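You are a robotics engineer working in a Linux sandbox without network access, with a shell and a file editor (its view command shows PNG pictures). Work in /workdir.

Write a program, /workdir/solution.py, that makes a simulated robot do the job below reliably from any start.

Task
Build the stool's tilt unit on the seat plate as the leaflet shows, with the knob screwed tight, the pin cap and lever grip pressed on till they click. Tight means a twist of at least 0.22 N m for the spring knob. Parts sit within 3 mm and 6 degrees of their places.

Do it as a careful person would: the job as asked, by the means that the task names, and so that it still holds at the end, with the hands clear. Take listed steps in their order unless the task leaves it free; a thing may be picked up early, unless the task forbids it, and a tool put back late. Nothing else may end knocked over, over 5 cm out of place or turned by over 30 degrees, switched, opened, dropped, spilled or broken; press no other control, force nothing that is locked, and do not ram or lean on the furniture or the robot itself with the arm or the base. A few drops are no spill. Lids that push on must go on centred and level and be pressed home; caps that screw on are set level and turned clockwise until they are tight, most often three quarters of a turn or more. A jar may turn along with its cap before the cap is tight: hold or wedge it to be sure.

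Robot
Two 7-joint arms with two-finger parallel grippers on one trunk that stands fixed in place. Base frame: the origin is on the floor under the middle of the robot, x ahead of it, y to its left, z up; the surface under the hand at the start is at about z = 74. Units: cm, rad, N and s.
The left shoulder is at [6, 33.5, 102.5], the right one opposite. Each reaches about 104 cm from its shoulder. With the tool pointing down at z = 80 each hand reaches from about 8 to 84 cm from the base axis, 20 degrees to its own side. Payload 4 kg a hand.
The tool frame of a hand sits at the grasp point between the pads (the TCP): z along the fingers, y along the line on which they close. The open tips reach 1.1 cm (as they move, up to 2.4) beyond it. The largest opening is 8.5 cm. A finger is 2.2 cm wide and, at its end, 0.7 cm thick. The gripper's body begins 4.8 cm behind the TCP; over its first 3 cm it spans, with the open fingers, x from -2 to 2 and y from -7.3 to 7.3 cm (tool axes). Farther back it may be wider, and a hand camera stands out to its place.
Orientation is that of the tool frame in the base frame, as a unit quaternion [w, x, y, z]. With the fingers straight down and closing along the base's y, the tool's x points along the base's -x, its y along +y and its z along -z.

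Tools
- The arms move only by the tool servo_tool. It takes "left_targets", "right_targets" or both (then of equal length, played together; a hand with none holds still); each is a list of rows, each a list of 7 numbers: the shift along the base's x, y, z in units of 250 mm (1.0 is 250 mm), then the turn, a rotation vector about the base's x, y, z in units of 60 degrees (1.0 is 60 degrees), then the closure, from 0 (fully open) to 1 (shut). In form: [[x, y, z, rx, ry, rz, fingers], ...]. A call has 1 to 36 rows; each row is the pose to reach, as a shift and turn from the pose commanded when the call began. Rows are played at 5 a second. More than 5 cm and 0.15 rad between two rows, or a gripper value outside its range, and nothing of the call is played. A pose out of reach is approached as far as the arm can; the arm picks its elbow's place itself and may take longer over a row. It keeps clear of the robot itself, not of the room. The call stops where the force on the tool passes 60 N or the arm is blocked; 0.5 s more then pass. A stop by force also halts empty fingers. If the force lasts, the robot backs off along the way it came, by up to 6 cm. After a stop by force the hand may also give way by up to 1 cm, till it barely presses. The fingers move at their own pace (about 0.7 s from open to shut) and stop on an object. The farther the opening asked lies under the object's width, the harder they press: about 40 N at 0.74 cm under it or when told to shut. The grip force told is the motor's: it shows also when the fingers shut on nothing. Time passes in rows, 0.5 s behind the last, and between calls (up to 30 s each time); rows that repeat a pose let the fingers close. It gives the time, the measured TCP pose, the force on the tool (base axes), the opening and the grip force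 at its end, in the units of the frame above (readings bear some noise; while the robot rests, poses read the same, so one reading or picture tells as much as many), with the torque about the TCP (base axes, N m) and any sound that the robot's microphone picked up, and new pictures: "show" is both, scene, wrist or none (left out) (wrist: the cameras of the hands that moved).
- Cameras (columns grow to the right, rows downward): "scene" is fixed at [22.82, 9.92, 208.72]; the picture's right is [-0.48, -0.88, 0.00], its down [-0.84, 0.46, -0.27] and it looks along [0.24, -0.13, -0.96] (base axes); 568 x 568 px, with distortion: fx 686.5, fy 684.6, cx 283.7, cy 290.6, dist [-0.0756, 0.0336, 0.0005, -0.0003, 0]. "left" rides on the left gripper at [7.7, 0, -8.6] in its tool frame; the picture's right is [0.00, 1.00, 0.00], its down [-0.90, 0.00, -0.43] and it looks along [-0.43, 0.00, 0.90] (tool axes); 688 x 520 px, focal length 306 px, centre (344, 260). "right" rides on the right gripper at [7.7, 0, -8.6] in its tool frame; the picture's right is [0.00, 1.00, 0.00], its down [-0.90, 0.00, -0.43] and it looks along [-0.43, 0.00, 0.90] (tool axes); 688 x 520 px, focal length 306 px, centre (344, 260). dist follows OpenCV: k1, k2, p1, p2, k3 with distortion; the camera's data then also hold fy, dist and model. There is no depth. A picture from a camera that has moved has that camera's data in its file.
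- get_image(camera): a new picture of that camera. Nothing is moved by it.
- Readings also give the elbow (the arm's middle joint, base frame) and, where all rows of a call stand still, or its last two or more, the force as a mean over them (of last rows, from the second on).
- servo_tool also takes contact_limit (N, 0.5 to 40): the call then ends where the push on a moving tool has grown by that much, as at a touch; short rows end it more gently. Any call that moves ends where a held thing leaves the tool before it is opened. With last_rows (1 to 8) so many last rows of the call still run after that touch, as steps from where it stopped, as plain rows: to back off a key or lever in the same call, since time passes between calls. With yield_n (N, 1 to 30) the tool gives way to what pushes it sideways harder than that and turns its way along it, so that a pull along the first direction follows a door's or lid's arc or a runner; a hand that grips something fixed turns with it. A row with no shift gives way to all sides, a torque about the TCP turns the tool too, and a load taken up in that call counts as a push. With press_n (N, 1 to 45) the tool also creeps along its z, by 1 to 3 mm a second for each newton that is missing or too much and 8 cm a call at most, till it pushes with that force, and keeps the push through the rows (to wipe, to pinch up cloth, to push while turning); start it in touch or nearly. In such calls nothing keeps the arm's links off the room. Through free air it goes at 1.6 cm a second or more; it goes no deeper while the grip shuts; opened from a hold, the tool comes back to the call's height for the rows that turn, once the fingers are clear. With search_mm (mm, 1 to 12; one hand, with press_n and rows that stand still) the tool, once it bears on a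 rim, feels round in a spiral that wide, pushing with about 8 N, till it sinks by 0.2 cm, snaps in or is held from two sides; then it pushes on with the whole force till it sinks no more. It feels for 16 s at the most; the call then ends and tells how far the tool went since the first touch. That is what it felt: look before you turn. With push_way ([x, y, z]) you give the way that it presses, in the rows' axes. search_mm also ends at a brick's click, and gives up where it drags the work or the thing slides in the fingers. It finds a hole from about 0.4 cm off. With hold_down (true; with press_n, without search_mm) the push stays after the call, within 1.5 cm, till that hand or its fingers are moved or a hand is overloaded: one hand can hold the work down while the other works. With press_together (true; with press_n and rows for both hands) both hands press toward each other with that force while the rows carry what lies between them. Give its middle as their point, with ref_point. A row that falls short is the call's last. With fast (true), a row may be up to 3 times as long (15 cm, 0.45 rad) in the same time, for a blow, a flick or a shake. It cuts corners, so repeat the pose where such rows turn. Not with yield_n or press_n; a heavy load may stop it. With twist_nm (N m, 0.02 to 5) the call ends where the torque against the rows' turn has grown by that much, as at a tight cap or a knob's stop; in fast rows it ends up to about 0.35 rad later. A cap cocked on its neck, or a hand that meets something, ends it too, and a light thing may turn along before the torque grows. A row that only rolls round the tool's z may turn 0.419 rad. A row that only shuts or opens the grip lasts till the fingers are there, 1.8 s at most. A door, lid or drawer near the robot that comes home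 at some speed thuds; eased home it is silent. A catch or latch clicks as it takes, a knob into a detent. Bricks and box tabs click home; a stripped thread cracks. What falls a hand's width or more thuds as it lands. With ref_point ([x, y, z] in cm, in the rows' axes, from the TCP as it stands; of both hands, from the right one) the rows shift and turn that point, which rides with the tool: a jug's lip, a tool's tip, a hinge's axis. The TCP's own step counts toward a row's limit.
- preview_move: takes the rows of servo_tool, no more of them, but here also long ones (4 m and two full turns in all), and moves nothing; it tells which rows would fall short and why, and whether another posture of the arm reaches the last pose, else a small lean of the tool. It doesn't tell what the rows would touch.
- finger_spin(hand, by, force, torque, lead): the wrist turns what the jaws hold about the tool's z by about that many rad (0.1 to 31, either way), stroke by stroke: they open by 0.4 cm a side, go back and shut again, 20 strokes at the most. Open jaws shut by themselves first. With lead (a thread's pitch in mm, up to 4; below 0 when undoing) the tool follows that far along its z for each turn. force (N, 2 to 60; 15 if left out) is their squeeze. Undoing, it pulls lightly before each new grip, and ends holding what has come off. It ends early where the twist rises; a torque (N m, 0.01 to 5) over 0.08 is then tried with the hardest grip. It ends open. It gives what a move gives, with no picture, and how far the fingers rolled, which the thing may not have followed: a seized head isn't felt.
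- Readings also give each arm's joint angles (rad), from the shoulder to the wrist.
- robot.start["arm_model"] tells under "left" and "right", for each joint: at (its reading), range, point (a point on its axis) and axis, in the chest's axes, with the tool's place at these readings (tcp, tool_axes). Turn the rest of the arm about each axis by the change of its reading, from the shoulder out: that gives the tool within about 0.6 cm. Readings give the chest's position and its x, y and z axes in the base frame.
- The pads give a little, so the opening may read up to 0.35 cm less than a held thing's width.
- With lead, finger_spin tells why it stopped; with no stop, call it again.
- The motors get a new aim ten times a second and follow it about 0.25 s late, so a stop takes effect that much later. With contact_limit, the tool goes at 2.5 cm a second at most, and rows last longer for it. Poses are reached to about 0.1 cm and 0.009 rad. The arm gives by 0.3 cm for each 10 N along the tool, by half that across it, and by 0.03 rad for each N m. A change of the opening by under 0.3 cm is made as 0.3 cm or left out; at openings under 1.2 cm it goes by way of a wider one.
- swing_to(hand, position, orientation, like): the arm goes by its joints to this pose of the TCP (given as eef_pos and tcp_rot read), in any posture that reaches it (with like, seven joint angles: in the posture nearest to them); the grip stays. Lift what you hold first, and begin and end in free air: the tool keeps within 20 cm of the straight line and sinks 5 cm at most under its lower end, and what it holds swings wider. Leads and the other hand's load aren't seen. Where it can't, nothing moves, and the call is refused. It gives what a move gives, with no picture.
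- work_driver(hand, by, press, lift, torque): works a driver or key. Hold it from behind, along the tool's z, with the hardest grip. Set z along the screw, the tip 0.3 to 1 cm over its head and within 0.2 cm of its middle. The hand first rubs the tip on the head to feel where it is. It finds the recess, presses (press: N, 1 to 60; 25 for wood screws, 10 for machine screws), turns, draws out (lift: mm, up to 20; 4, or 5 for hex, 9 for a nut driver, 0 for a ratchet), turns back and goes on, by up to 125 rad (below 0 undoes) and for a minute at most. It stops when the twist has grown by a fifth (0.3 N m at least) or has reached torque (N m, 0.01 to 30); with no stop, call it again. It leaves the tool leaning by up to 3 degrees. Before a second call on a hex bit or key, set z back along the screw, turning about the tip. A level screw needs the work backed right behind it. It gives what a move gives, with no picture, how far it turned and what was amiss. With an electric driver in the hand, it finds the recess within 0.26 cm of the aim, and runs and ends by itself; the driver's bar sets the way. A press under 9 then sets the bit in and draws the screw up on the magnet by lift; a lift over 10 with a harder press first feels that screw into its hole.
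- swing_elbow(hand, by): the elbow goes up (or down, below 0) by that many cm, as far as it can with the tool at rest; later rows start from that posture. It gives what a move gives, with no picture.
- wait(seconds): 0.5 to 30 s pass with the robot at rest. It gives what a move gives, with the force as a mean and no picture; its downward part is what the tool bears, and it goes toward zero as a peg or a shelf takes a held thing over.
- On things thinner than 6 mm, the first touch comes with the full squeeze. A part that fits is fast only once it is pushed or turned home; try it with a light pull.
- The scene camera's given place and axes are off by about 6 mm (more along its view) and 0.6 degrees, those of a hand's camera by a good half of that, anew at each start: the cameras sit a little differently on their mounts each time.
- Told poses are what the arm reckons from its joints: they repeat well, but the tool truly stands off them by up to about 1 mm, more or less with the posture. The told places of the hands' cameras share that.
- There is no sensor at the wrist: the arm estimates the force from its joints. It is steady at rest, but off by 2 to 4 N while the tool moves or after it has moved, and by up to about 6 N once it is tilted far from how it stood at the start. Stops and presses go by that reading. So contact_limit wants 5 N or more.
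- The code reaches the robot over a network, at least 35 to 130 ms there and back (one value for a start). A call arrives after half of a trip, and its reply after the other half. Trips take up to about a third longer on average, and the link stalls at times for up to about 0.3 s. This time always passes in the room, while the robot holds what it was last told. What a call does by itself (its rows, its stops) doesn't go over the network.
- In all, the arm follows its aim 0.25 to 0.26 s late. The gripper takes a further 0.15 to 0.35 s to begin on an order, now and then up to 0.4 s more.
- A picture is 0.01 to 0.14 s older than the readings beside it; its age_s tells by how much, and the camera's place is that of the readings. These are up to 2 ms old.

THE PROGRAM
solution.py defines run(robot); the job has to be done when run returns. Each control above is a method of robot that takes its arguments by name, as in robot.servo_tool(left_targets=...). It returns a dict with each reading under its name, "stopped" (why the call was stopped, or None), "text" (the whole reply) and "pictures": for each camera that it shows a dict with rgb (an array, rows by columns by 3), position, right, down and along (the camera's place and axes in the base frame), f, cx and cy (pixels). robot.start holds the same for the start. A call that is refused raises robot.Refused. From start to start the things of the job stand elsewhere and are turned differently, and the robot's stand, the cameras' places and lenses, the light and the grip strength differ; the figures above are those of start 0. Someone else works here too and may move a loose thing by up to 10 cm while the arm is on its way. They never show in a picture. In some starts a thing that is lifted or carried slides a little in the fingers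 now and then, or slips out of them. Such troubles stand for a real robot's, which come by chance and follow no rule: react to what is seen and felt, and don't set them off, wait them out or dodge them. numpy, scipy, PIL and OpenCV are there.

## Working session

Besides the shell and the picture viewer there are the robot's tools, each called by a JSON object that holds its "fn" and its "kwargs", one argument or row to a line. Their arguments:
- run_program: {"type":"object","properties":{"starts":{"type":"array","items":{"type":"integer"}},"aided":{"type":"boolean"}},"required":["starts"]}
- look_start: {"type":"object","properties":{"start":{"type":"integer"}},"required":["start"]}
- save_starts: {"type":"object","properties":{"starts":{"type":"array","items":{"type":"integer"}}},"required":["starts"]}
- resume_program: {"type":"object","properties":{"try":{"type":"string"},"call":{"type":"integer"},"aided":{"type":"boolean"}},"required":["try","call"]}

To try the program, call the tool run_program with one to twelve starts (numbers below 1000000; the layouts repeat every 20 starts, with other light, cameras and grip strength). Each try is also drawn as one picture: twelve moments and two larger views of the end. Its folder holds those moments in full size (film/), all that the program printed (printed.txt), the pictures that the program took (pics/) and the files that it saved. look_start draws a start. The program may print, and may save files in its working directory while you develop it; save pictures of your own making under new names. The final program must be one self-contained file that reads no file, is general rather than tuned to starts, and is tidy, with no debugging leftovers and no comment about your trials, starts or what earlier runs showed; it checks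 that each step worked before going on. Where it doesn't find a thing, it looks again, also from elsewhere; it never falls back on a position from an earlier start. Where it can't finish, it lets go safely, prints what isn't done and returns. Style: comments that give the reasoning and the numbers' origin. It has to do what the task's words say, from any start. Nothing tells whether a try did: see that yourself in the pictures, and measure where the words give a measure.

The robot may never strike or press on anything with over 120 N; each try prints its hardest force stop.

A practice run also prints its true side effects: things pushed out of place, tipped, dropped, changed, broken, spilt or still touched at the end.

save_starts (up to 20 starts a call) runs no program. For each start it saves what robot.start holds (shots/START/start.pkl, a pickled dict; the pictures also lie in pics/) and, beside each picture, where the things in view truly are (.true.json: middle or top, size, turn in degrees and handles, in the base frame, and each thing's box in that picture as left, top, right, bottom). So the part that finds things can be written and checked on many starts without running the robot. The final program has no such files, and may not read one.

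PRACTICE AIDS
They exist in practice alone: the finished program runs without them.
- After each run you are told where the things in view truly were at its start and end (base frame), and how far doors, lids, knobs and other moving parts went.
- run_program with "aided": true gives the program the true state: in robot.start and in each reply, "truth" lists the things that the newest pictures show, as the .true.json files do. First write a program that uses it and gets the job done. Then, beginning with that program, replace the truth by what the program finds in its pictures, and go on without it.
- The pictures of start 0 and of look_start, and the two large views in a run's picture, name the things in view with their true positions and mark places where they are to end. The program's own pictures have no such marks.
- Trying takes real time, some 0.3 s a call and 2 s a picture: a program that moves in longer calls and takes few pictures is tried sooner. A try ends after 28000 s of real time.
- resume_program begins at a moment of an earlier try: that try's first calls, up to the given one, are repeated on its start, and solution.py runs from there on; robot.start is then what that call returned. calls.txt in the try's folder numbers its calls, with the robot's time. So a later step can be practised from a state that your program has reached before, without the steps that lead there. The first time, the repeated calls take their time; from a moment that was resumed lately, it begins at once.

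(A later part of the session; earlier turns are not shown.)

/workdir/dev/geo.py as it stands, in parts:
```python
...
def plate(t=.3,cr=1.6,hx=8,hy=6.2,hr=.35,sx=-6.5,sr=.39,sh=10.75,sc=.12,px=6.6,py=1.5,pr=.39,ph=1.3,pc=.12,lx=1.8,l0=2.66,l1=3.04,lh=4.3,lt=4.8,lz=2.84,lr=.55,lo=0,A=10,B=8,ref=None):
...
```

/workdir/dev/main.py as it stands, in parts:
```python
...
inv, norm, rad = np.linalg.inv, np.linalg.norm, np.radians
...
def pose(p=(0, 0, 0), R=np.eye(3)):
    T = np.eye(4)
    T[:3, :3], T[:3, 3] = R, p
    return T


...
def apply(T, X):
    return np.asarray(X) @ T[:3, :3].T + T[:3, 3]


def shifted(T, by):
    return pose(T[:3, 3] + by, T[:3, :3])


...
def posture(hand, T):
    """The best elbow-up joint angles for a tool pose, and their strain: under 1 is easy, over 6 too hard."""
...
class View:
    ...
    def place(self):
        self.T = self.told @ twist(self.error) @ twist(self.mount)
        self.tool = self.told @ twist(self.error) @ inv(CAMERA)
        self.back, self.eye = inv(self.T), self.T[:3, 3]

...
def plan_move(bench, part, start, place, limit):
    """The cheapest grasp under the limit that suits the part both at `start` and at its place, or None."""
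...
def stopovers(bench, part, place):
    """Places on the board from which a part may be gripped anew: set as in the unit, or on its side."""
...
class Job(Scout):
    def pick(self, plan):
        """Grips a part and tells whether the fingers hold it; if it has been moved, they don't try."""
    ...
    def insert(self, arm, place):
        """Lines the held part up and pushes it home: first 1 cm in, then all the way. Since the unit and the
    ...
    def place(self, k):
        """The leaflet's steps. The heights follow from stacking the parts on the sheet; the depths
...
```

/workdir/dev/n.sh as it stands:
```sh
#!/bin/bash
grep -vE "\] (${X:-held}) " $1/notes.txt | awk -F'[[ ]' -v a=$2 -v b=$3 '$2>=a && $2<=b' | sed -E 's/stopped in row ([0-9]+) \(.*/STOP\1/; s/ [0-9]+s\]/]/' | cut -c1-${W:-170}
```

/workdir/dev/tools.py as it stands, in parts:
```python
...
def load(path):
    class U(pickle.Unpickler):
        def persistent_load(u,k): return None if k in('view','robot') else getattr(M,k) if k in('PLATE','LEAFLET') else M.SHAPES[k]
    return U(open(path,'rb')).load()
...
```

{"fn": "run_program", "kwargs": {
  "starts": [101,124,147,170,192,217,238,259,263,288,315,336]
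}}

```text
start 101: the program ran to its end; ended at 1352 s after 506 calls; force stops 0; side effects: none; picture: runs/030_start101/film.png
truly, at the start (base frame, cm): rubber stop middle [53.5, -6.6, 75.4], turned 130.0 degrees; rubber stop middle [74.3, 32.7, 75.4], turned -54.0 degrees; rubber stop middle [64.7, 18.9, 75.4], turned -90.0 degrees; rocker housing middle [50.0, 27.2, 76.4], turned -162.0 degrees; pivot pin middle [75.6, 24.8, 76.8], turned 0.0 degrees; lift sleeve middle [47.3, -3.5, 76.9], turned -139.0 degrees; spring seat middle [68.9, -22.6, 75.6], turned 41.0 degrees; coil spring middle [59.2, -24.7, 76.9], turned -138.0 degrees; spring disc middle [78.2, -12.6, 76.0], turned -90.0 degrees; lever rod middle [50.7, -16.6, 76.8], turned -180.0 degrees; pin cap middle [56.1, -21.8, 76.8], turned 0.0 degrees; spring knob middle [81.9, -24.6, 76.2], turned 150.0 degrees; lever grip middle [56.1, -12.5, 76.8], turned 0.0 degrees; seat plate middle [64.7, 3.4, 80.3], turned -90.0 degrees; tilt kit board middle [75.7, 3.4, 75.4], turned -90.0 degrees
truly, at the end (base frame, cm): rocker housing middle [64.5, 3.4, 77.8], turned -90.0 degrees; pivot pin middle [64.9, 3.3, 77.8], turned 0.0 degrees; lift sleeve middle [68.8, 3.4, 78.9], turned -87.0 degrees; spring seat middle [58.5, 3.4, 80.0], turned -148.0 degrees; coil spring middle [58.4, 3.4, 82.1], turned 47.0 degrees; lever rod middle [71.8, -2.0, 77.7], turned 174.0 degrees; pin cap middle [64.9, -0.5, 77.8], turned -180.0 degrees; spring knob middle [58.4, 3.3, 85.7], turned -116.0 degrees; lever grip middle [72.0, -9.1, 77.5], turned 9.0 degrees; orange t-shirt middle [66.8, -46.4, 76.4], its own corners (two of the hem, then the upper outer ends) [[48.0, -46.7, 74.2],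 [64.3, -43.7, 74.1], [56.7, -37.8, 74.1], [66.2, -58.3, 76.5]], the middle of its top edge [66.2, -42.3, 78.8], 21% lying open
Trying the right stop again, because the stop does not go in.

start 124: the program ran to its end; ended at 1247 s after 416 calls; force stops 0; side effects: none; picture: runs/030_start124/film.png
truly, at the start (base frame, cm): rubber stop middle [43.2, -7.3, 74.5], turned -43.0 degrees; rubber stop middle [49.5, 16.0, 75.4], turned -38.0 degrees; rubber stop middle [77.5, 28.4, 75.0], turned -5.0 degrees; rocker housing middle [60.2, 21.3, 76.4], turned -90.0 degrees; pivot pin middle [75.6, 17.7, 76.8], turned 0.0 degrees; lift sleeve middle [80.7, -26.9, 76.9], turned -116.0 degrees; spring seat middle [70.3, -25.3, 75.6], turned 53.0 degrees; coil spring middle [83.6, -38.0, 75.5], turned -170.0 degrees; spring disc middle [78.2, -19.7, 76.0], turned -90.0 degrees; lever rod middle [50.7, -23.7, 76.8], turned -180.0 degrees; pin cap middle [56.1, -28.9, 76.8], turned 0.0 degrees; spring knob middle [75.2, -32.2, 76.2], turned -36.0 degrees; lever grip middle [56.1, -19.6, 76.8], turned 0.0 degrees; orange t-shirt middle [66.8, -53.4, 76.4], its own corners (two of the hem, then the upper outer ends) [[48.0, -53.8, 74.2], [64.3, -50.7, 74.1], [56.7, -44.9, 74.1], [66.2, -65.3, 76.5]], the middle of its top edge [66.2, -49.4, 78.8], 21% lying open; seat plate middle [64.7, -3.7, 80.3], turned -90.0 degrees; tilt kit board middle [75.7, -3.7, 75.4], turned -90.0 degrees
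truly, at the end (base frame, cm): rubber stop middle [71.6, -2.4, 75.8], turned 95.0 degrees; rocker housing middle [64.5, -3.8, 77.8], turned -90.0 degrees; pivot pin middle [65.0, -3.8, 77.8], turned 0.0 degrees; lift sleeve middle [68.8, -3.8, 78.9], turned -29.0 degrees; spring seat middle [58.6, -3.7, 80.0], turned -7.0 degrees; lever rod middle [71.7, -9.3, 77.7], turned 172.0 degrees; pin cap middle [65.0, -7.7, 77.8], turned 0.0 degrees; spring knob middle [58.5, -3.7, 85.7], turned -76.0 degrees; lever grip middle [71.6, -16.4, 77.5], turned 6.0 degrees; orange t-shirt middle [66.8, -53.4, 76.4], its own corners (two of the hem, then the upper outer ends) [[48.0, -53.8, 74.2], [64.3, -50.7, 74.1], [56.7, -44.9, 74.1], [66.2, -65.3, 76.5]], the middle of its top edge [66.2, -49.4, 78.8], 21% lying open

start 147: the program ran to its end; ended at 1888 s after 650 calls; force stops 0; side effects: none; picture: runs/030_start147/film.png
truly, at the start (base frame, cm): rubber stop middle [50.8, 13.4, 75.4], turned -4.0 degrees; rubber stop middle [62.2, 15.4, 75.4], turned -90.0 degrees; rubber stop middle [68.2, 15.4, 75.4], turned -90.0 degrees; rocker housing middle [63.7, 24.9, 76.4], turned -90.0 degrees; pivot pin middle [79.1, 21.3, 76.8], turned 0.0 degrees; lift sleeve middle [50.0, 5.3, 76.9], turned 167.0 degrees; spring seat middle [62.3, -32.0, 75.3], turned -55.0 degrees; coil spring middle [49.7, -10.4, 76.9], turned 124.0 degrees; spring disc middle [81.7, -16.1, 76.0], turned -90.0 degrees; lever rod middle [54.2, -20.1, 76.8], turned -180.0 degrees; pin cap middle [59.6, -25.3, 76.8], turned 0.0 degrees; spring knob middle [84.6, -26.0, 76.2], turned -76.0 degrees; lever grip middle [59.6, -16.0, 76.8], turned 0.0 degrees; seat plate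 middle [68.2, -0.1, 80.3], turned -90.0 degrees; tilt kit board middle [79.2, -0.1, 75.4], turned -90.0 degrees; orange t-shirt middle [70.3, -49.9, 76.4], its own corners (two of the hem, then the upper outer ends) [[51.5, -50.3, 74.2], [67.8, -47.2, 74.1], [60.3, -41.3, 74.1], [69.7, -61.8, 76.5]], the middle of its top edge [69.7, -45.8, 78.8], 21% lying open
truly, at the end (base frame, cm): rocker housing middle [67.9, -0.1, 77.8], turned -90.0 degrees; pivot pin middle [68.4, -0.1, 77.8], turned 0.0 degrees; lift sleeve middle [72.2, -0.2, 78.9], turned -78.0 degrees; spring seat middle [61.9, -0.1, 80.0], turned -22.0 degrees; coil spring middle [62.0, 0.0, 82.1], turned 91.0 degrees; lever rod middle [75.3, -5.6, 77.7], turned 174.0 degrees; pin cap middle [68.4, -4.0, 77.8], turned 0.0 degrees; spring knob middle [61.9, -0.1, 85.7], turned 30.0 degrees; lever grip middle [75.4, -12.7, 77.5], turned 7.0 degrees; orange t-shirt middle [70.3, -49.9, 76.4], its own corners (two of the hem, then the upper outer ends) [[51.5, -50.3, 74.2], [67.8, -47.2, 74.1], [60.3, -41.3, 74.1], [69.7, -61.8, 76.5]], the middle of its top edge [69.7, -45.8, 78.8], 21% lying open
Trying the pin cap again, because the cap does not sit in its place.
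Trying the pin cap again, because the cap does not sit in its place.
Trying the pin cap again, because the fingers met something beside the unit.
Trying the pivot pin again, because the pin does not sit in its place.

start 170: the program ran to its end; ended at 1151 s after 421 calls; force stops 0; side effects: none; picture: runs/030_start170/film.png
truly, at the start (base frame, cm): rubber stop middle [47.6, 15.5, 75.4], turned -141.0 degrees; rubber stop middle [49.7, 2.9, 75.4], turned 34.0 degrees; rubber stop middle [83.8, 23.7, 75.4], turned 121.0 degrees; rocker housing middle [56.0, 21.9, 76.4], turned -107.0 degrees; pivot pin middle [75.6, 17.7, 76.8], turned 0.0 degrees; lift sleeve middle [54.2, -34.2, 76.9], turned 155.0 degrees; spring seat middle [49.2, -11.3, 75.6], turned 117.0 degrees; coil spring middle [68.8, -27.4, 76.9], turned -95.0 degrees; spring disc middle [78.2, -19.7, 76.0], turned -90.0 degrees; lever rod middle [50.7, -23.7, 76.8], turned -180.0 degrees; pin cap middle [56.1, -28.9, 76.8], turned 0.0 degrees; spring knob middle [80.9, -28.4, 76.2], turned -128.0 degrees; lever grip middle [56.1, -19.6, 76.8], turned 0.0 degrees; seat plate middle [64.7, -3.7, 80.3], turned -90.0 degrees; orange t-shirt middle [66.8, -53.4, 76.4], its own corners (two of the hem, then the upper outer ends) [[48.0, -53.8, 74.2], [64.3, -50.7, 74.1], [56.7, -44.9, 74.1], [66.2, -65.3, 76.5]], the middle of its top edge [66.2, -49.4, 78.8], 21% lying open; tilt kit board middle [75.7, -3.7, 75.4], turned -90.0 degrees
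truly, at the end (base frame, cm): rocker housing middle [64.7, -3.7, 77.8], turned -90.0 degrees; pivot pin middle [65.1, -3.7, 77.8], turned -180.0 degrees; lift sleeve middle [69.0, -3.7, 78.9], turned 152.0 degrees; spring seat middle [58.7, -3.7, 80.0], turned 37.0 degrees; coil spring middle [58.6, -3.7, 82.1], turned -71.0 degrees; lever rod middle [72.0, -9.1, 77.7], turned 173.0 degrees; pin cap middle [65.1, -7.6, 77.8], turned 0.0 degrees; spring knob middle [58.6, -3.7, 85.7], turned 71.0 degrees; lever grip middle [72.1, -16.2, 77.5], turned 9.0 degrees; orange t-shirt middle [66.8, -53.4, 76.4], its own corners (two of the hem, then the upper outer ends) [[48.0, -53.8, 74.2], [64.3, -50.7, 74.1], [56.7, -44.9, 74.1], [66.2, -65.3, 76.5]], the middle of its top edge [66.2, -49.4, 78.8], 21% lying open

start 192: the program ran to its end; ended at 1200 s after 436 calls; force stops 0; side effects: none; picture: runs/030_start192/film.png
truly, at the start (base frame, cm): rubber stop middle [47.4, -4.6, 75.4], turned -41.0 degrees; rubber stop middle [54.6, 33.0, 75.4], turned 129.0 degrees; rubber stop middle [73.1, 32.2, 75.4], turned -5.0 degrees; rocker housing middle [51.0, 20.7, 76.4], turned -52.0 degrees; pivot pin middle [75.6, 24.8, 76.8], turned 0.0 degrees; lift sleeve middle [63.2, -10.1, 76.9], turned -90.0 degrees; spring seat middle [63.2, -17.1, 75.6], turned -90.0 degrees; coil spring middle [72.2, -16.5, 76.9], turned 78.0 degrees; spring disc middle [78.2, -12.6, 76.0], turned -90.0 degrees; lever rod middle [50.7, -16.6, 76.8], turned -180.0 degrees; pin cap middle [56.1, -21.8, 76.8], turned 0.0 degrees; spring knob middle [75.7, -25.5, 76.2], turned 64.0 degrees; lever grip middle [56.1, -12.5, 76.8], turned 0.0 degrees; orange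 t-shirt middle [66.8, -46.4, 76.4], its own corners (two of the hem, then the upper outer ends) [[48.0, -46.7, 74.2], [64.3, -43.7, 74.1], [56.7, -37.8, 74.1], [66.2, -58.3, 76.5]], the middle of its top edge [66.2, -42.3, 78.8], 21% lying open; seat plate middle [64.7, 3.4, 80.3], turned -90.0 degrees
truly, at the end (base frame, cm): rocker housing middle [64.8, 3.3, 77.8], turned -91.0 degrees; pivot pin middle [65.3, 3.2, 77.8], turned 0.0 degrees; lift sleeve middle [69.2, 3.3, 78.9], turned 77.0 degrees; spring seat middle [58.9, 3.3, 80.0], turned -117.0 degrees; coil spring middle [58.8, 3.3, 82.1], turned 136.0 degrees; lever rod middle [72.1, -2.2, 77.7], turned 172.0 degrees; pin cap middle [65.3, -0.7, 77.8], turned 0.0 degrees; spring knob middle [58.8, 3.3, 85.7], turned 84.0 degrees; lever grip middle [72.0, -9.3, 77.5], turned 20.0 degrees; orange t-shirt middle [66.8, -46.4, 76.4], its own corners (two of the hem, then the upper outer ends) [[48.0, -46.7, 74.2], [64.3, -43.7, 74.1], [56.7, -37.8, 74.1], [66.2, -58.3, 76.5]], the middle of its top edge [66.2, -42.3, 78.8], 21% lying open
Trying the spring again, because the spring slipped out of the fingers.
Trying the spring again, because the spring slipped out of the fingers.

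start 217: the program ran to its end; ended at 1207 s after 434 calls; force stops 0; side effects: none; picture: runs/030_start217/film.png
truly, at the start (base frame, cm): rubber stop middle [53.0, 22.1, 75.4], turned 118.0 degrees; rubber stop middle [46.9, 29.2, 75.4], turned -4.0 degrees; rubber stop middle [74.0, 24.0, 75.4], turned 144.0 degrees; rocker housing middle [60.2, 35.5, 76.4], turned -90.0 degrees; pivot pin middle [75.6, 31.9, 76.8], turned 0.0 degrees; lift sleeve middle [69.8, -11.4, 76.9], turned -146.0 degrees; spring seat middle [46.7, 4.9, 75.6], turned -156.0 degrees; coil spring middle [63.2, -17.0, 76.9], turned -90.0 degrees; spring disc middle [78.2, -5.5, 76.0], turned -90.0 degrees; lever rod middle [50.7, -9.5, 76.8], turned -180.0 degrees; pin cap middle [56.1, -14.7, 76.8], turned 0.0 degrees; spring knob middle [84.1, -19.7, 76.2], turned -69.0 degrees; lever grip middle [56.1, -5.4, 76.8], turned 0.0 degrees; seat plate middle [64.7, 10.5, 80.3], turned -90.0 degrees; orange t-shirt middle [66.8, -39.3, 76.4], its own corners (two of the hem, then the upper outer ends) [[48.0, -39.7, 74.2], [64.3, -36.6, 74.1], [56.7, -30.7, 74.1], [66.2, -51.2, 76.5]], the middle of its top edge [66.2, -35.2, 78.8], 21% lying open; tilt kit board middle [75.7, 10.5, 75.4], turned -90.0 degrees
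truly, at the end (base frame, cm): rocker housing middle [64.8, 9.3, 77.8], turned -91.0 degrees; pivot pin middle [65.2, 9.4, 77.8], turned -1.0 degrees; lift sleeve middle [69.1, 9.3, 78.9], turned -79.0 degrees; spring seat middle [58.8, 9.5, 80.0], turned 37.0 degrees; lever rod middle [72.0, 3.9, 77.7], turned 173.0 degrees; pin cap middle [65.2, 5.5, 77.8], turned 0.0 degrees; spring knob middle [58.7, 9.5, 85.7], turned 20.0 degrees; lever grip middle [72.0, -3.2, 77.5], turned 6.0 degrees; orange t-shirt middle [66.8, -39.3, 76.4], its own corners (two of the hem, then the upper outer ends) [[48.0, -39.7, 74.2], [64.3, -36.6, 74.1], [56.7, -30.7, 74.1], [66.2, -51.2, 76.5]], the middle of its top edge [66.2, -35.2, 78.8], 21% lying open

start 238: the program ran to its end; ended at 1136 s after 415 calls; force stops 0; side effects: none; picture: runs/030_start238/film.png
truly, at the start (base frame, cm): rubber stop middle [51.8, 7.7, 75.4], turned -50.0 degrees; rubber stop middle [48.1, 16.5, 74.5], turned 13.0 degrees; rubber stop middle [50.4, 22.8, 75.4], turned -53.0 degrees; rocker housing middle [63.7, 24.9, 76.4], turned -90.0 degrees; pivot pin middle [79.1, 21.3, 76.8], turned 0.0 degrees; lift sleeve middle [68.7, -24.7, 76.9], turned 158.0 degrees; spring seat middle [72.5, -19.4, 75.6], turned -103.0 degrees; coil spring middle [57.3, -30.7, 76.9], turned -175.0 degrees; spring disc middle [81.7, -16.1, 76.0], turned -90.0 degrees; lever rod middle [54.2, -20.1, 76.8], turned -180.0 degrees; pin cap middle [59.6, -25.3, 76.8], turned 0.0 degrees; spring knob middle [86.1, -29.8, 76.2], turned 75.0 degrees; lever grip middle [59.6, -16.0, 76.8], turned 0.0 degrees; seat plate middle [68.2, -0.1, 80.3], turned -90.0 degrees; orange t-shirt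 middle [70.3, -49.9, 76.4], its own corners (two of the hem, then the upper outer ends) [[51.5, -50.3, 74.2], [67.8, -47.2, 74.1], [60.3, -41.3, 74.1], [69.7, -61.8, 76.5]], the middle of its top edge [69.7, -45.8, 78.8], 21% lying open; tilt kit board middle [79.2, -0.1, 75.4], turned -90.0 degrees
truly, at the end (base frame, cm): rocker housing middle [68.1, -0.1, 77.8], turned -90.0 degrees; pivot pin middle [68.6, -0.1, 77.8], turned 0.0 degrees; lift sleeve middle [72.5, -0.1, 78.9], turned -50.0 degrees; spring seat middle [62.1, 0.0, 80.0], turned -52.0 degrees; coil spring middle [62.2, 0.0, 82.1], turned 121.0 degrees; lever rod middle [75.5, -5.6, 77.7], turned 174.0 degrees; pin cap middle [68.6, -4.0, 77.8], turned 0.0 degrees; spring knob middle [62.1, -0.1, 85.7], turned -63.0 degrees; lever grip middle [75.6, -12.7, 77.5], turned 7.0 degrees; orange t-shirt middle [70.3, -49.9, 76.4], its own corners (two of the hem, then the upper outer ends) [[51.5, -50.3, 74.2], [67.8, -47.2, 74.1], [60.3, -41.3, 74.1], [69.7, -61.8, 76.5]], the middle of its top edge [69.7, -45.8, 78.8], 21% lying open

start 259: the program ran to its end; ended at 1067 s after 382 calls; force stops 0; side effects: none; picture: runs/030_start259/film.png
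truly, at the start (base frame, cm): rubber stop middle [46.5, -18.5, 75.4], turned 144.0 degrees; rubber stop middle [61.0, 7.4, 75.4], turned -145.0 degrees; rubber stop middle [66.0, 19.2, 75.4], turned -128.0 degrees; rocker housing middle [52.3, 12.0, 76.4], turned -46.0 degrees; pivot pin middle [75.6, 10.7, 76.8], turned 0.0 degrees; lift sleeve middle [63.2, -24.2, 76.9], turned -90.0 degrees; spring seat middle [63.0, -36.3, 75.6], turned -55.0 degrees; coil spring middle [84.6, -40.7, 76.9], turned 157.0 degrees; spring disc middle [78.2, -26.7, 76.0], turned -90.0 degrees; lever rod middle [50.7, -30.7, 76.8], turned -180.0 degrees; pin cap middle [56.1, -35.9, 76.8], turned 0.0 degrees; spring knob middle [74.8, -34.1, 76.2], turned -156.0 degrees; lever grip middle [56.1, -26.6, 76.8], turned 0.0 degrees; orange t-shirt middle [66.8, -60.5, 76.4], its own corners (two of the hem, then the upper outer ends) [[48.0, -60.9, 74.2], [64.3, -57.8, 74.1], [56.7, -51.9, 74.1], [66.2, -72.4, 76.5]], the middle of its top edge [66.2, -56.4, 78.8], 21% lying open; seat plate middle [64.7, -10.7, 80.3], turned -90.0 degrees
truly, at the end (base frame, cm): rubber stop middle [71.5, -12.5, 75.8], turned -94.0 degrees; rubber stop middle [71.6, -9.5, 75.8], turned -89.0 degrees; rocker housing middle [64.5, -10.8, 77.8], turned -91.0 degrees; pivot pin middle [64.9, -10.9, 77.8], turned 179.0 degrees; lift sleeve middle [68.7, -10.9, 78.9], turned 127.0 degrees; spring seat middle [58.5, -10.8, 80.0], turned -131.0 degrees; lever rod middle [71.7, -16.4, 77.7], turned 172.0 degrees; pin cap middle [64.8, -14.8, 77.8], turned 176.0 degrees; lever grip middle [71.6, -23.4, 77.5], turned 7.0 degrees; orange t-shirt middle [66.8, -60.5, 76.4], its own corners (two of the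 hem, then the upper outer ends) [[48.0, -60.9, 74.2], [64.3, -57.8, 74.1], [56.7, -51.9, 74.1], [66.2, -72.4, 76.5]], the middle of its top edge [66.2, -56.4, 78.8], 21% lying open

start 263: the program ran to its end; ended at 1294 s after 452 calls; force stops 0; side effects: none; picture: runs/030_start263/film.png
truly, at the start (base frame, cm): rubber stop middle [44.5, 12.5, 74.5], turned 66.0 degrees; rubber stop middle [47.2, 1.2, 75.4], turned -62.0 degrees; rubber stop middle [44.6, 4.9, 75.0], turned -84.0 degrees; rocker housing middle [60.2, 21.3, 76.4], turned -90.0 degrees; pivot pin middle [75.6, 17.7, 76.8], turned 0.0 degrees; lift sleeve middle [63.2, -17.2, 76.9], turned -90.0 degrees; spring seat middle [67.9, -24.2, 75.6], turned 137.0 degrees; coil spring middle [48.8, -12.0, 76.9], turned 6.0 degrees; spring disc middle [78.2, -19.7, 76.0], turned -90.0 degrees; lever rod middle [50.7, -23.7, 76.8], turned -180.0 degrees; pin cap middle [56.1, -28.9, 76.8], turned 0.0 degrees; spring knob middle [82.8, -29.5, 76.2], turned 26.0 degrees; lever grip middle [56.1, -19.6, 76.8], turned 0.0 degrees; seat plate middle [64.7, -3.7, 80.3], turned -90.0 degrees; tilt kit board middle [75.7, -3.7, 75.4], turned -90.0 degrees; orange t-shirt middle [66.8, -53.4, 76.4], its own corners (two of the hem, then the upper outer ends) [[48.0, -53.8, 74.2], [64.3, -50.7, 74.1], [56.7, -44.9, 74.1], [66.2, -65.3, 76.5]], the middle of its top edge [66.2, -49.4, 78.8], 21% lying open
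truly, at the end (base frame, cm): rubber stop middle [71.6, -2.2, 75.8], turned 105.0 degrees; rocker housing middle [64.5, -3.7, 77.8], turned -90.0 degrees; pivot pin middle [65.0, -3.7, 77.8], turned -180.0 degrees; lift sleeve middle [68.9, -3.7, 78.9], turned 77.0 degrees; spring seat middle [58.5, -3.7, 80.0], turned -161.0 degrees; coil spring middle [58.6, -3.6, 82.1], turned 163.0 degrees; lever rod middle [71.9, -9.1, 77.7], turned 174.0 degrees; pin cap middle [65.0, -7.6, 77.8], turned 0.0 degrees; spring knob middle [58.5, -3.7, 85.7], turned 140.0 degrees; lever grip middle [72.0, -16.2, 77.5], turned 7.0 degrees; orange t-shirt middle [66.8, -53.4, 76.4], its own corners (two of the hem, then the upper outer ends) [[48.0, -53.8, 74.2], [64.3, -50.7, 74.1], [56.7, -44.9, 74.1], [66.2, -65.3, 76.5]], the middle of its top edge [66.2, -49.4, 78.8], 21% lying open

start 288: the program ran to its end; ended at 1202 s after 432 calls; force stops 0; side effects: none; picture: runs/030_start288/film.png
truly, at the start (base frame, cm): rubber stop middle [51.8, 0.8, 75.4], turned 16.0 degrees; rubber stop middle [52.3, 26.8, 75.4], turned -55.0 degrees; rubber stop middle [77.4, 37.6, 75.4], turned 106.0 degrees; rocker housing middle [66.0, 30.8, 76.4], turned -33.0 degrees; pivot pin middle [79.1, 28.3, 76.8], turned 0.0 degrees; lift sleeve middle [66.7, -6.6, 76.9], turned -90.0 degrees; spring seat middle [57.5, -24.5, 75.5], turned -27.0 degrees; coil spring middle [66.3, -17.5, 76.9], turned -139.0 degrees; spring disc middle [81.7, -9.1, 76.0], turned -90.0 degrees; lever rod middle [54.2, -13.1, 76.8], turned -180.0 degrees; pin cap middle [59.6, -18.3, 76.8], turned 0.0 degrees; spring knob middle [89.1, -22.1, 76.2], turned 179.0 degrees; lever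 grip middle [59.6, -9.0, 76.8], turned 0.0 degrees; orange t-shirt middle [70.3, -42.8, 76.4], its own corners (two of the hem, then the upper outer ends) [[51.5, -43.2, 74.2], [67.8, -40.1, 74.1], [60.3, -34.2, 74.1], [69.7, -54.7, 76.5]], the middle of its top edge [69.7, -38.8, 78.8], 21% lying open; seat plate middle [68.2, 6.9, 80.3], turned -90.0 degrees
truly, at the end (base frame, cm): rocker housing middle [68.2, 6.9, 77.8], turned -89.0 degrees; pivot pin middle [68.7, 7.0, 77.8], turned -179.0 degrees; lift sleeve middle [72.6, 6.9, 78.9], turned -82.0 degrees; spring seat middle [62.2, 6.9, 80.0], turned 92.0 degrees; coil spring middle [62.2, 6.9, 82.1], turned -163.0 degrees; lever rod middle [75.6, 1.6, 77.7], turned 8.0 degrees; pin cap middle [68.7, 3.1, 77.8], turned 1.0 degrees; spring knob middle [62.2, 6.9, 85.7], turned 115.0 degrees; lever grip middle [75.6, -5.5, 77.5], turned 7.0 degrees; orange t-shirt middle [70.3, -42.8, 76.4], its own corners (two of the hem, then the upper outer ends) [[51.5, -43.2, 74.2], [67.8, -40.1, 74.1], [60.3, -34.2, 74.1], [69.7, -54.7, 76.5]], the middle of its top edge [69.7, -38.8, 78.8], 21% lying open

start 315: the program ran to its end; ended at 1314 s after 478 calls; force stops 0; side effects: none; picture: runs/030_start315/film.png
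truly, at the start (base frame, cm): rubber stop middle [50.6, 17.1, 75.4], turned -136.0 degrees; rubber stop middle [72.0, 38.6, 75.0], turned -137.0 degrees; rubber stop middle [50.0, 30.2, 75.4], turned -11.0 degrees; rocker housing middle [63.7, 31.9, 76.4], turned -90.0 degrees; pivot pin middle [79.1, 28.3, 76.8], turned 0.0 degrees; lift sleeve middle [51.5, -2.5, 76.9], turned 147.0 degrees; spring seat middle [64.8, -20.9, 75.6], turned -14.0 degrees; coil spring middle [80.7, -19.2, 76.9], turned -115.0 degrees; spring disc middle [81.7, -9.1, 76.0], turned -90.0 degrees; lever rod middle [54.2, -13.1, 76.8], turned -180.0 degrees; pin cap middle [59.6, -18.3, 76.8], turned 0.0 degrees; spring knob middle [89.4, -23.0, 76.2], turned 128.0 degrees; lever grip middle [59.6, -9.0, 76.8], turned 0.0 degrees; seat plate middle [68.2, 6.9, 80.3], turned -90.0 degrees
truly, at the end (base frame, cm): rocker housing middle [68.2, 6.8, 77.8], turned -90.0 degrees; pivot pin middle [68.6, 6.8, 77.8], turned 0.0 degrees; lift sleeve middle [72.5, 6.8, 78.9], turned -92.0 degrees; spring seat middle [62.2, 6.8, 80.0], turned -107.0 degrees; coil spring middle [62.2, 6.8, 82.1], turned -62.0 degrees; lever rod middle [75.4, 1.4, 77.7], turned 7.0 degrees; pin cap middle [68.6, 2.9, 77.8], turned 0.0 degrees; spring knob middle [62.2, 6.8, 85.7], turned -63.0 degrees; lever grip middle [75.3, -5.7, 77.5], turned 5.0 degrees; orange t-shirt middle [70.3, -42.8, 76.4], its own corners (two of the hem, then the upper outer ends) [[51.5, -43.2, 74.2], [67.8, -40.1, 74.1], [60.3, -34.2, 74.1], [69.7, -54.7, 76.5]], the middle of its top edge [69.7, -38.8, 78.8], 21% lying open
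Trying the stop on the stud again, because the stop slipped out of the fingers.

start 336: the program ran to its end; ended at 632 s after 214 calls; force stops 0; side effects: none; picture: runs/030_start336/film.png
truly, at the start (base frame, cm): rubber stop middle [47.4, 0.8, 75.4], turned 174.0 degrees; rubber stop middle [81.8, 28.4, 74.7], turned 119.0 degrees; rubber stop middle [50.8, -13.2, 75.4], turned -114.0 degrees; rocker housing middle [51.4, 22.5, 76.4], turned 62.0 degrees; pivot pin middle [75.6, 17.7, 76.8], turned 0.0 degrees; lift sleeve middle [69.2, -28.1, 76.9], turned -138.0 degrees; spring seat middle [47.1, -33.8, 75.6], turned 137.0 degrees; coil spring middle [70.3, -22.1, 76.9], turned 133.0 degrees; spring disc middle [78.2, -19.7, 76.0], turned -90.0 degrees; lever rod middle [50.7, -23.7, 76.8], turned -180.0 degrees; pin cap middle [56.1, -28.9, 76.8], turned 0.0 degrees; spring knob middle [83.4, -35.4, 76.0], turned 28.0 degrees; lever grip middle [56.1, -19.6, 76.8], turned 0.0 degrees; orange t-shirt middle [66.8, -53.4, 76.4], its own corners (two of the hem, then the upper outer ends) [[48.0, -53.8, 74.2], [64.3, -50.7, 74.1], [56.7, -44.9, 74.1], [66.2, -65.3, 76.5]], the middle of its top edge [66.2, -49.4, 78.8], 21% lying open; seat plate middle [64.7, -3.7, 80.3], turned -90.0 degrees; tilt kit board middle [75.7, -3.7, 75.4], turned -90.0 degrees
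truly, at the end (base frame, cm): rubber stop middle [71.3, -5.2, 75.8], turned 20.0 degrees; rubber stop middle [81.9, 28.3, 74.5], turned 119.0 degrees; rubber stop middle [58.2, -3.7, 75.8], turned -9.0 degrees; rocker housing middle [51.4, 22.5, 76.4], turned 62.0 degrees; pivot pin middle [75.6, 17.7, 76.8], turned 0.0 degrees; lift sleeve middle [69.2, -28.1, 76.9], turned -138.0 degrees; spring seat middle [47.1, -33.8, 75.6], turned 137.0 degrees; coil spring middle [70.3, -22.1, 76.9], turned 133.0 degrees; spring disc middle [78.2, -19.7, 76.0], turned -90.0 degrees; lever rod middle [50.7, -23.7, 76.8], turned -180.0 degrees; pin cap middle [56.1, -28.9, 76.8], turned 0.0 degrees; spring knob middle [83.4, -35.4, 76.0], turned 28.0 degrees; lever grip middle [56.1, -19.6, 76.8], turned 0.0 degrees; orange t-shirt middle [66.8, -53.4, 76.4], its own corners (two of the hem, then the upper outer ends) [[48.0, -53.8, 74.2], [64.3, -50.7, 74.1], [56.7, -44.9, 74.1], [66.2, -65.3, 76.5]], the middle of its top edge [66.2, -49.4, 78.8], 21% lying open
Trying the left stop again, because the fingers can't get at the stop.
Trying the left stop again, because the fingers can't get at the stop.
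Trying the left stop again, because the fingers can't get at the stop.
Trying the left stop again, because the fingers can't get at the stop.
Trying the left stop again, because the fingers can't get at the stop.
```

```bash
cd /workdir; for d in runs/030_*; do echo "$d rod sights $(grep -c 'sight rod' $d/notes.txt) stop sights $(grep -c 'sight stop' $d/notes.txt) pin $(grep -c 'sight pin' $d/notes.txt) cap $(grep -c 'sight cap' $d/notes.txt) grip $(grep -c 'sight grip' $d/notes.txt) snaps $(grep -c 'heard: snap' $d/notes.txt) twist $(grep -c 'twist at the wrist rose' $d/notes.txt) $(tail -1 $d/notes.txt | cut -c1-60)"; done; grep -E "found stop" runs/030_start336/notes.txt; bash dev/n.sh runs/030_start336 75 160 | cut -c1-150; grep -E "placed knob|spin" runs/030_start259/notes.txt | cut -c1-150
```

```text
runs/030_start101 rod sights 4 stop sights 25 pin 4 cap 3 grip 3 snaps 2 twist 1 [504 2362s] ALL DONE 
runs/030_start124 rod sights 4 stop sights 10 pin 4 cap 3 grip 3 snaps 2 twist 1 [414 2226s] ALL DONE 
runs/030_start147 rod sights 4 stop sights 10 pin 6 cap 9 grip 3 snaps 2 twist 1 [648 2858s] ALL DONE 
runs/030_start170 rod sights 4 stop sights 10 pin 4 cap 3 grip 3 snaps 2 twist 1 [419 2247s] ALL DONE 
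runs/030_start192 rod sights 4 stop sights 10 pin 4 cap 3 grip 3 snaps 2 twist 1 [434 2162s] ALL DONE 
runs/030_start217 rod sights 8 stop sights 12 pin 8 cap 3 grip 3 snaps 2 twist 1 [432 2519s] ALL DONE 
runs/030_start238 rod sights 4 stop sights 10 pin 4 cap 3 grip 3 snaps 2 twist 1 [413 2182s] ALL DONE 
runs/030_start259 rod sights 4 stop sights 10 pin 4 cap 3 grip 3 snaps 2 twist 1 [380 2139s] ALL DONE 
runs/030_start263 rod sights 4 stop sights 10 pin 4 cap 3 grip 3 snaps 2 twist 1 [450 2399s] ALL DONE 
runs/030_start288 rod sights 4 stop sights 10 pin 4 cap 3 grip 3 snaps 2 twist 1 [430 2139s] ALL DONE 
runs/030_start315 rod sights 8 stop sights 12 pin 4 cap 3 grip 3 snaps 2 twist 1 [476 2599s] ALL DONE 
runs/030_start336 rod sights 0 stop sights 7 pin 0 cap 0 grip 0 snaps 0 twist 0 [212 752s] GAVE UP the fingers can't get at the stop 
[43 136s] found stop [-13.85  -9.55   0.52] [-0. -0.  1.] 0.82 
[43 145s] found stop [-17.31   4.52   0.51] [-0.  0.  1.] 0.81 
[43 150s] found stop [17.14 32.05 -0.02] [-0.01  0.42  0.91] 0.72 
[75] in 0 [-1.6  0.8  4.6] None 1.96 [] 
[76] unit 0.64 2 [-0.05  0.05] -0.19 
[76] sight stop in hand [-0.01 -0.02 -0.01] [-0.02  0.01 -0.01] 0.66 short -0.1 <o076>
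[79] unit 0.73 1 [-0.04  0.09] -0.17 
[79] placed stop [-0.02 -0.06  0.06] 0.05 0.19 <o079>
[91] unit 0.81 1 [0.02 0.03] -0.06 
[91] placed stop [-0.02 -0.    0.02] 0.83 0.84 <o091>
[91] == STEP 1 right stop 
[91] plan stop left 1.26 [-0.4   0.    2.25] [ 0.34  0.   -0.94] True 
[95] hover stop [0.04 0.01 0.01] 0.79 <o095>
[98] grip 1.85 1.98 5.8 [-0.8 -0.5  0.4] 
[102] carried [-0.03  0.03 -0.  ] 0.28 [ 0.79  1.17  0.5   0.73 -0.21  1.07 -0.82] 
[103] unit 0.86 1 [-0.14 -0.09] -0.13 
[103] sight stop in hand [-0.04  0.02 -0.03] [0.02 0.1  0.01] 0.73 short 3.47 <o103>
[105] unit 0.83 1 [-0.14 -0.09] -0.17 
[105] sight stop in hand [-0.  0. -0.] [0.02 0.1  0.01] 0.71 short 1.49 <o105>
[107] in 0 [-0.1 -0.4  3.8] None 2.0 [] 
[108] unit 0.8 1 [-0.14 -0.08] -0.19 
[108] sight stop in hand [-0.01 -0.   -0.01] [-0.03  0.16 -0.01] 0.59 short -0.07 <o108>
[111] unit 0.78 1 [-0.14 -0.1 ] -0.15 
[111] placed stop [0.07 0.01 0.24] 0.4 0.81 <o111>
[111] == STEP 2 left stop 
[111] plan stop left 2.27 [-0.8   0.    2.45] [ 0.34  0.   -0.94] True 
[115] hover stop [-0.02 -0.01 -0.  ] 0.81 <o115>
[118] grip 1.65 1.98 0.7 [-0.1  1.2  1.8] 
[132] search stop 0.7 [ 0.07 -0.07 -0.32] [-0. -0.  1.] 
[132] TROUBLE the fingers can't get at the stop [[], []] 
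[132] == STEP 2 left stop 
[136] unit 0.83 1 [-0.06 -0.01] -0.09 
[148] search stop 0.72 [-0.01  0.01  0.  ] [-0. -0.  1.] 
[148] TROUBLE the fingers can't get at the stop [[], []] 
[148] == STEP 2 left stop 
[152] unit 0.83 1 [-0.02  0.02] -0.1 
[298 1275s] spin 0.68 [ 1.1 -0.9 -0.9] 6.8 ['fingers rolled: 14.661', 'strokes: 6'] 
[299 1540s] spin 0.62 [ 0.8 -1.3 -1.2] 6.64 ['fingers rolled: 12.566', 'strokes: 5'] 
[300 1845s] spin 0.53 [-0.2  0.3 -0.2] 6.64 ['fingers rolled: 10.542', 'strokes: 6', 'stopped: the twist at the wrist rose to the torque asked for'] 
[303 1856s] placed knob [ 0.03 -0.01  0.04] 0.78 0.51 <o303>
```

View /workdir/runs/030_start259/film.png

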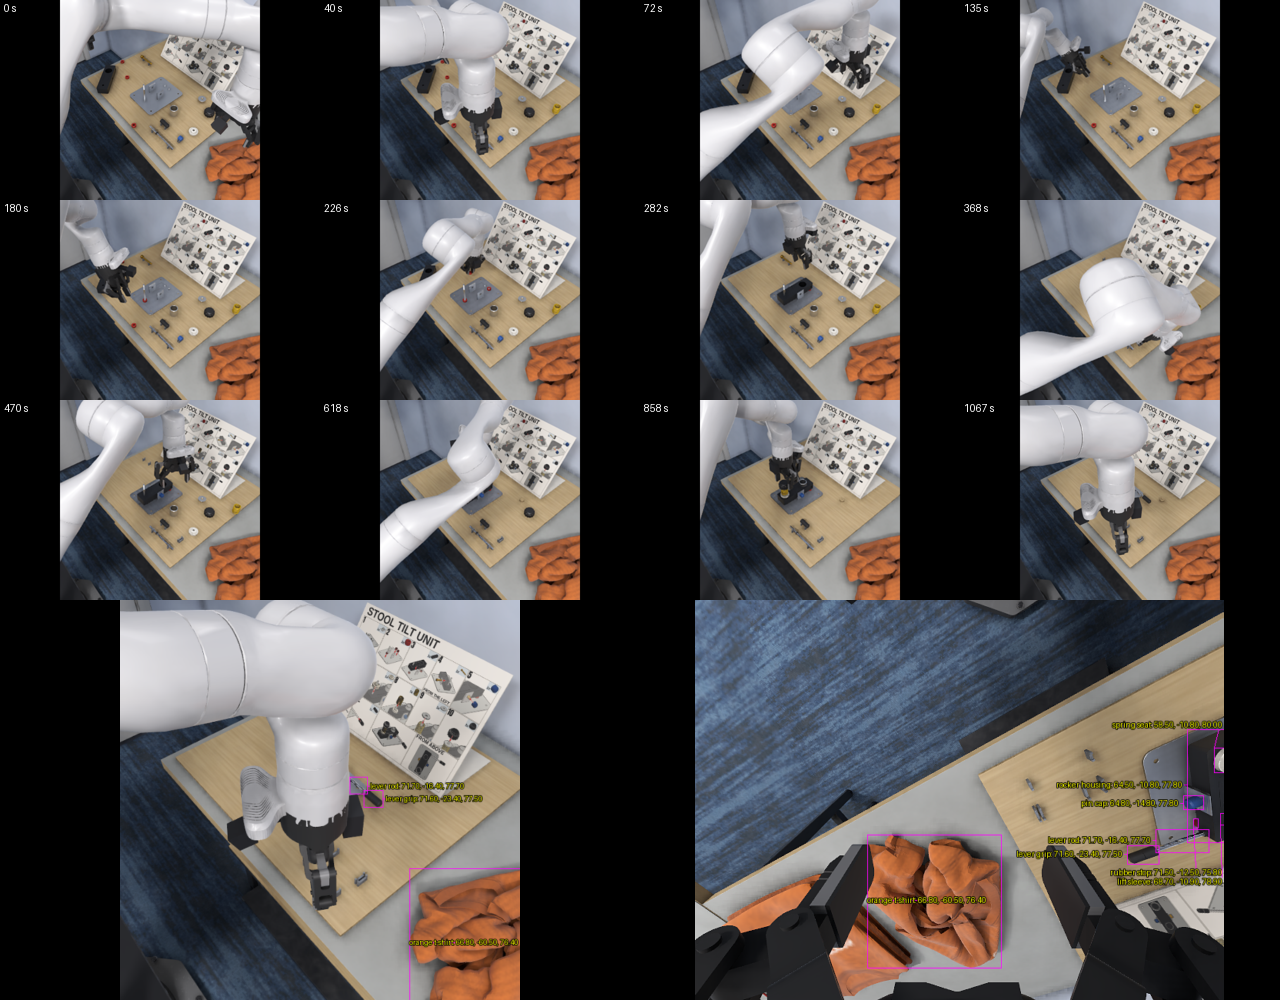

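```bash
cd /workdir && cat > t43.py <<'EOF'
import sys; sys.path.insert(0,'dev')
from tools import *
from main import *
import main as M, glob, time
job=load('runs/030_start336/state111_step2.pkl'); kind,place=job.place(2); b=job.bench
stop=[p for p in b.loose if p.kind=='stop'][0]
print(apply(inv(job.plate.home),stop.T[:3,3]), stop.T[:3,3], job.plate.home[:3,3])
stop.T=pose(stop.T[:3,3]+[0.05,-0.08,-0.33]); stop.T[2,3]=job.plate.T[2,3]-0.9+0.5
print(apply(inv(job.plate.home),stop.T[:3,3]))
def show(p):
    if not p: return None
    return f"cost {p.cost:.2f} {p.hand} tilt {np.degrees(np.arctan2(p.in_hand[0,2],-p.in_hand[2,2])):.0f} G {p.in_hand[:3,3]} z {p.pick[:3,2]} y {p.pick[:3,1]} open {p.opening:.1f} strain {posture(p.hand,p.pick)[1]:.1f}"
for dy in (0,0.1,0.2,0.4,0.8):
    T=shifted(stop.T,[0,dy,0]); t=time.time()
    print(dy,show(plan_move(b,stop,T,place,30)))
    print('   ',show(plan_move(b,stop,T,next(stopovers(b,stop,place)),30)),round(time.time()-t))
ims=[cv2.imread(f) for f in ('runs/030_start336/o115_hover.jpg','runs/030_start336/o132_search.jpg')]
cv2.imwrite('pics/a.png',np.hstack([cv2.resize(ims[0],(300,300)),ims[1]]))
EOF
python t43.py; grep -A12 "^## 11[6-9] " runs/030_start336/log.txt | grep -E "^##|left_eef|left_gripper|left_wrist" | cut -c1-170
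```

```text
[17.12  32.    -0.055] [81.744 28.264 74.875] [64.644 -3.747 74.93 ]
[17.17 31.92 -0.4 ]
0 cost 6.45 left tilt 40 G [-0.444  0.     2.53 ] z [ 0.166 -0.621 -0.766] y [-0.966 -0.259  0.   ] open 4.2 strain 1.9
    cost 4.95 left tilt 40 G [-0.444  0.     2.53 ] z [ 0.166 -0.621 -0.766] y [-0.966 -0.259  0.   ] open 4.2 strain 1.9 1
0.1 cost 5.97 left tilt 40 G [-0.444  0.     2.48 ] z [ 0.166 -0.621 -0.766] y [-0.966 -0.259  0.   ] open 4.2 strain 2.0
    cost 4.47 left tilt 40 G [-0.444  0.     2.48 ] z [ 0.166 -0.621 -0.766] y [-0.966 -0.259  0.   ] open 4.2 strain 2.0 1
0.2 cost 5.65 left tilt 40 G [-0.889  0.     2.43 ] z [ 0.166 -0.621 -0.766] y [-0.966 -0.259  0.   ] open 4.2 strain 2.0
    cost 4.15 left tilt 40 G [-0.889  0.     2.43 ] z [ 0.166 -0.621 -0.766] y [-0.966 -0.259  0.   ] open 4.2 strain 2.0 1
0.4 cost 4.94 left tilt 40 G [-0.889  0.     2.28 ] z [ 0.166 -0.621 -0.766] y [-0.966 -0.259  0.   ] open 4.2 strain 2.1
    cost 3.44 left tilt 40 G [-0.889  0.     2.28 ] z [ 0.166 -0.621 -0.766] y [-0.966 -0.259  0.   ] open 4.2 strain 2.1 1
0.8 cost 3.33 left tilt 20 G [0.    0.    2.603] z [ 0.171 -0.296 -0.94 ] y [-0.866 -0.5    0.   ] open 4.2 strain 0.3
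    cost 3.07 left tilt -30 G [0.423 0.    2.522] z [ 0.25  -0.433 -0.866] y [0.866 0.5   0.   ] open 4.2 strain 0.0 1
## 116 servo_tool {'left_targets': '2 rows to [0.89, -0.28, -2.32, -1.78, -0.37, 0.0, 0.51]'} stopped=None
left_eef_pos: [80.58, 29.33, 79.64]
left_wrist_force: [-1.1, 1.3, 0.1]
left_gripper_width: 4.25
## 117 servo_tool {'left_targets': '7 rows to [0.96, -0.49, -2.25, 0.0, 0.0, -0.0, 0.51]', 'contact_limit': 10} stopped=None
left_eef_pos: [81.49, 28.8, 77.38]
left_wrist_force: [-0.5, -0.3, 1.1]
left_gripper_width: 4.2
## 118 servo_tool {'left_targets': '3 rows to [0.0, 0.0, 0.0, 0.0, 0.0, 0.0, 0.81]'} stopped=None
left_eef_pos: [81.5, 28.88, 77.43]
left_wrist_force: [-0.1, 1.2, 1.8]
left_gripper_width: 1.65
## 119 servo_tool {'left_targets': '3 rows to [0.0, 0.0, 0.0, 0.0, 0.0, 0.0, 0.51]'} stopped=None
left_eef_pos: [81.49, 28.85, 77.41]
left_wrist_force: [-0.4, -0.2, 0.8]
left_gripper_width: 4.25
```

View /workdir/pics/a.png

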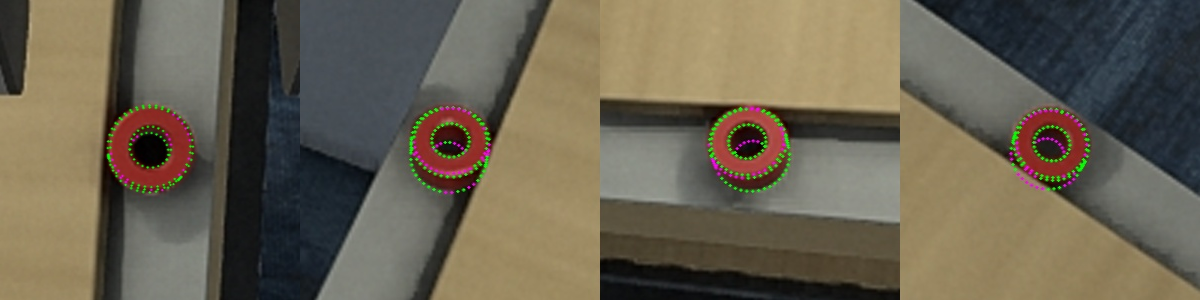

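```bash
cd /workdir && d=runs/030_start147; a=$(grep -m1 "STEP 5" $d/notes.txt | sed -E 's/^\[([0-9]+).*/\1/'); b=$(grep -m1 "STEP 6" $d/notes.txt | sed -E 's/^\[([0-9]+).*/\1/'); X="held|unit|hover|carried" bash dev/n.sh $d $a $b | sed -E 's/ +/ /g; s/in hand //' | cut -c1-125 | head -64
```

```text
[152] placed pin [ 0. -0.05 -0.05] 0.12 0.66 <o152>
[152] == STEP 5 pin cap 
[152] plan cap right 2.82 [-0.99 0. 2.39] [-0.94 0. 0.34] True 
[160] grip 1.72 1.78 33.1 [0.5 0. 1. ] 
[167] back [-0.03 0.04 -0.06] [ 1.4 -0.6 3.9] 
[168] sight cap [0.04 0.01 0.06] [0. 0.29 0.02] 0.73 short 3.75 <o168>
[170] sight cap [-0. 0. -0.] [0.01 0.25 0.02] 0.69 short 1.81 <o170>
[172] in 0 [-1.8 -1.1 -0.3] STOP7
[173] sight cap [-0. 0.01 -0. ] [-0. 0.18 -0.01] 0.61 short 0.43 <o173>
[176] placed cap [-0.05 0.08 -0.2 ] 0.2 0.16 <o176>
[188] placed cap [-0.05 0.14 -0.4 ] 0.36 0.32 <o188>
[188] TROUBLE the cap does not sit in its place [[], []] 
[188] == STEP 5 pin cap 
[195] == STEP 4 pivot pin 
[199] placed pin [-0.01 -0.01 -0.02] 0.08 0.48 <o199>
[199] == STEP 5 pin cap 
[211] search cap 0.53 [-0.17 0.16 -1.64] [-0.13 0.99 0. ] 
[211] plan cap right 4.42 [-0.99 0. 2.39] [-0.94 0. 0.34] True 
[218] grip 1.76 1.78 39.3 [-2. 0.3 0.7] 
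[224] back [0.16 0.97 0.69] [ 1.8 -0.4 2.9] 
[225] sight cap [ 0.25 0.03 -0.28] [ 0. -27.69 -0.01] 0.79 short 4.03 <o225>
[227] sight cap [ 0. 0.01 -0. ] [ 0. 0.06 -0.02] 0.78 short 1.87 <o227>
[229] in 0 [ 0.1 -6. 1.8] None 1.76 [] 
[230] sight cap [-0. -0. -0.] [ 0. 0.02 -0.01] 0.73 short 0.12 <o230>
[233] placed cap [-0.08 -0.06 0.04] 0.28 0.03 <o233>
[248] placed cap [-0.02 -0.03 -0.03] 0.68 0.13 <o248>
[248] TROUBLE the cap does not sit in its place [[], []] 
[248] == STEP 5 pin cap 
[252] == STEP 4 pivot pin 
[256] placed pin [-0.01 -0.16 -0.02] 0.2 0.68 <o256>
[256] == STEP 5 pin cap 
[268] search cap 0.84 [ 0.26 -1.25 -1.76] [-0. -0. 1.] 
[268] plan cap right 2.34 [-0.68 0. 1.76] [ 0.87 0. -0.5 ] [-16. -3. 0.87] 
[276] grip 1.76 1.78 39.0 [-2.7 0.7 1. ] 
[281] put [-0.01 0.05 -0.12] [-0.5 -2.3 1.5] 
[295] search cap 0.65 [-0.01 0.02 -0.55] [-1. -0.01 0. ] 
[295] plan cap right 3.15 [-0.42 0. 2.14] [-0.94 0. 0.34] True 
[302] grip 1.76 1.78 37.3 [1.2 2. 1.7] 
[308] TROUBLE the fingers met something beside the unit [["STOP4
[308] == STEP 5 pin cap 
[315] put [-0.05 0. -0.02] [-0.8 2.7 3.3] 
[321] == STEP 4 pivot pin 
[325] placed pin [ 0.05 -0.23 -0.02] 0.69 0.13 <o325>
[337] placed pin [-0.03 -0.15 -0.26] 1.74 0.09 <o337>
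[337] TROUBLE the pin does not sit in its place [[], []] 
[337] == STEP 4 pivot pin 
[353] search pin 0.76 [-0.15 1.07 0.05] [ 0.01 1. -0.01] 
[353] plan pin left 3.36 [-3.83 0. 4.6 ] [ 0.77 0. -0.64] True 
[361] grip 1.76 1.78 37.0 [1.6 0.5 3.2] 
[362] sight pin [-0.05 0.02 -0.04] [0.02 0.01 0.02] 0.7 short 0.94 <o362>
[364] in 0 [-1.1 6.4 1.5] None 1.76 [] 
[365] sight pin [-0.01 0. -0. ] [-0.05 -0. -0.06] 0.63 short 0.09 <o365>
[368] placed pin [ 0.06 -0.11 -0.05] 0.63 0.67 <o368>
[368] == STEP 5 pin cap 
[380] search cap 0.72 [-0.04 -0.04 -0.05] [-1. 0.01 0. ] 
[380] plan cap right 5.07 [-0.42 0. 2.14] [-0.94 0. 0.34] True 
[388] grip 1.76 1.78 35.2 [0.7 1. 2. ] 
[395] back [ 0.01 0.03 -0.05] [0.5 1.3 2.9] 
[396] sight cap [-0.03 0.02 -0.02] [-0.01 0.19 -0.01] 0.75 short 3.65 <o396>
[398] sight cap [0. 0. 0.] [-0. 0.16 -0. ] 0.7 short 1.82 <o398>
[400] in 0 [-0.3 -4.9 0.3] None 1.76 [] 
[401] sight cap [-0. 0.01 -0. ] [0. 0.06 0.01] 0.62 short -0.12 <o401>
[404] placed cap [-0.03 -0.22 0.07] 0.68 0.78 <o404>
[409] back [-0. 0.01 -0.04] [-1.2 -1.3 0.7] 
```

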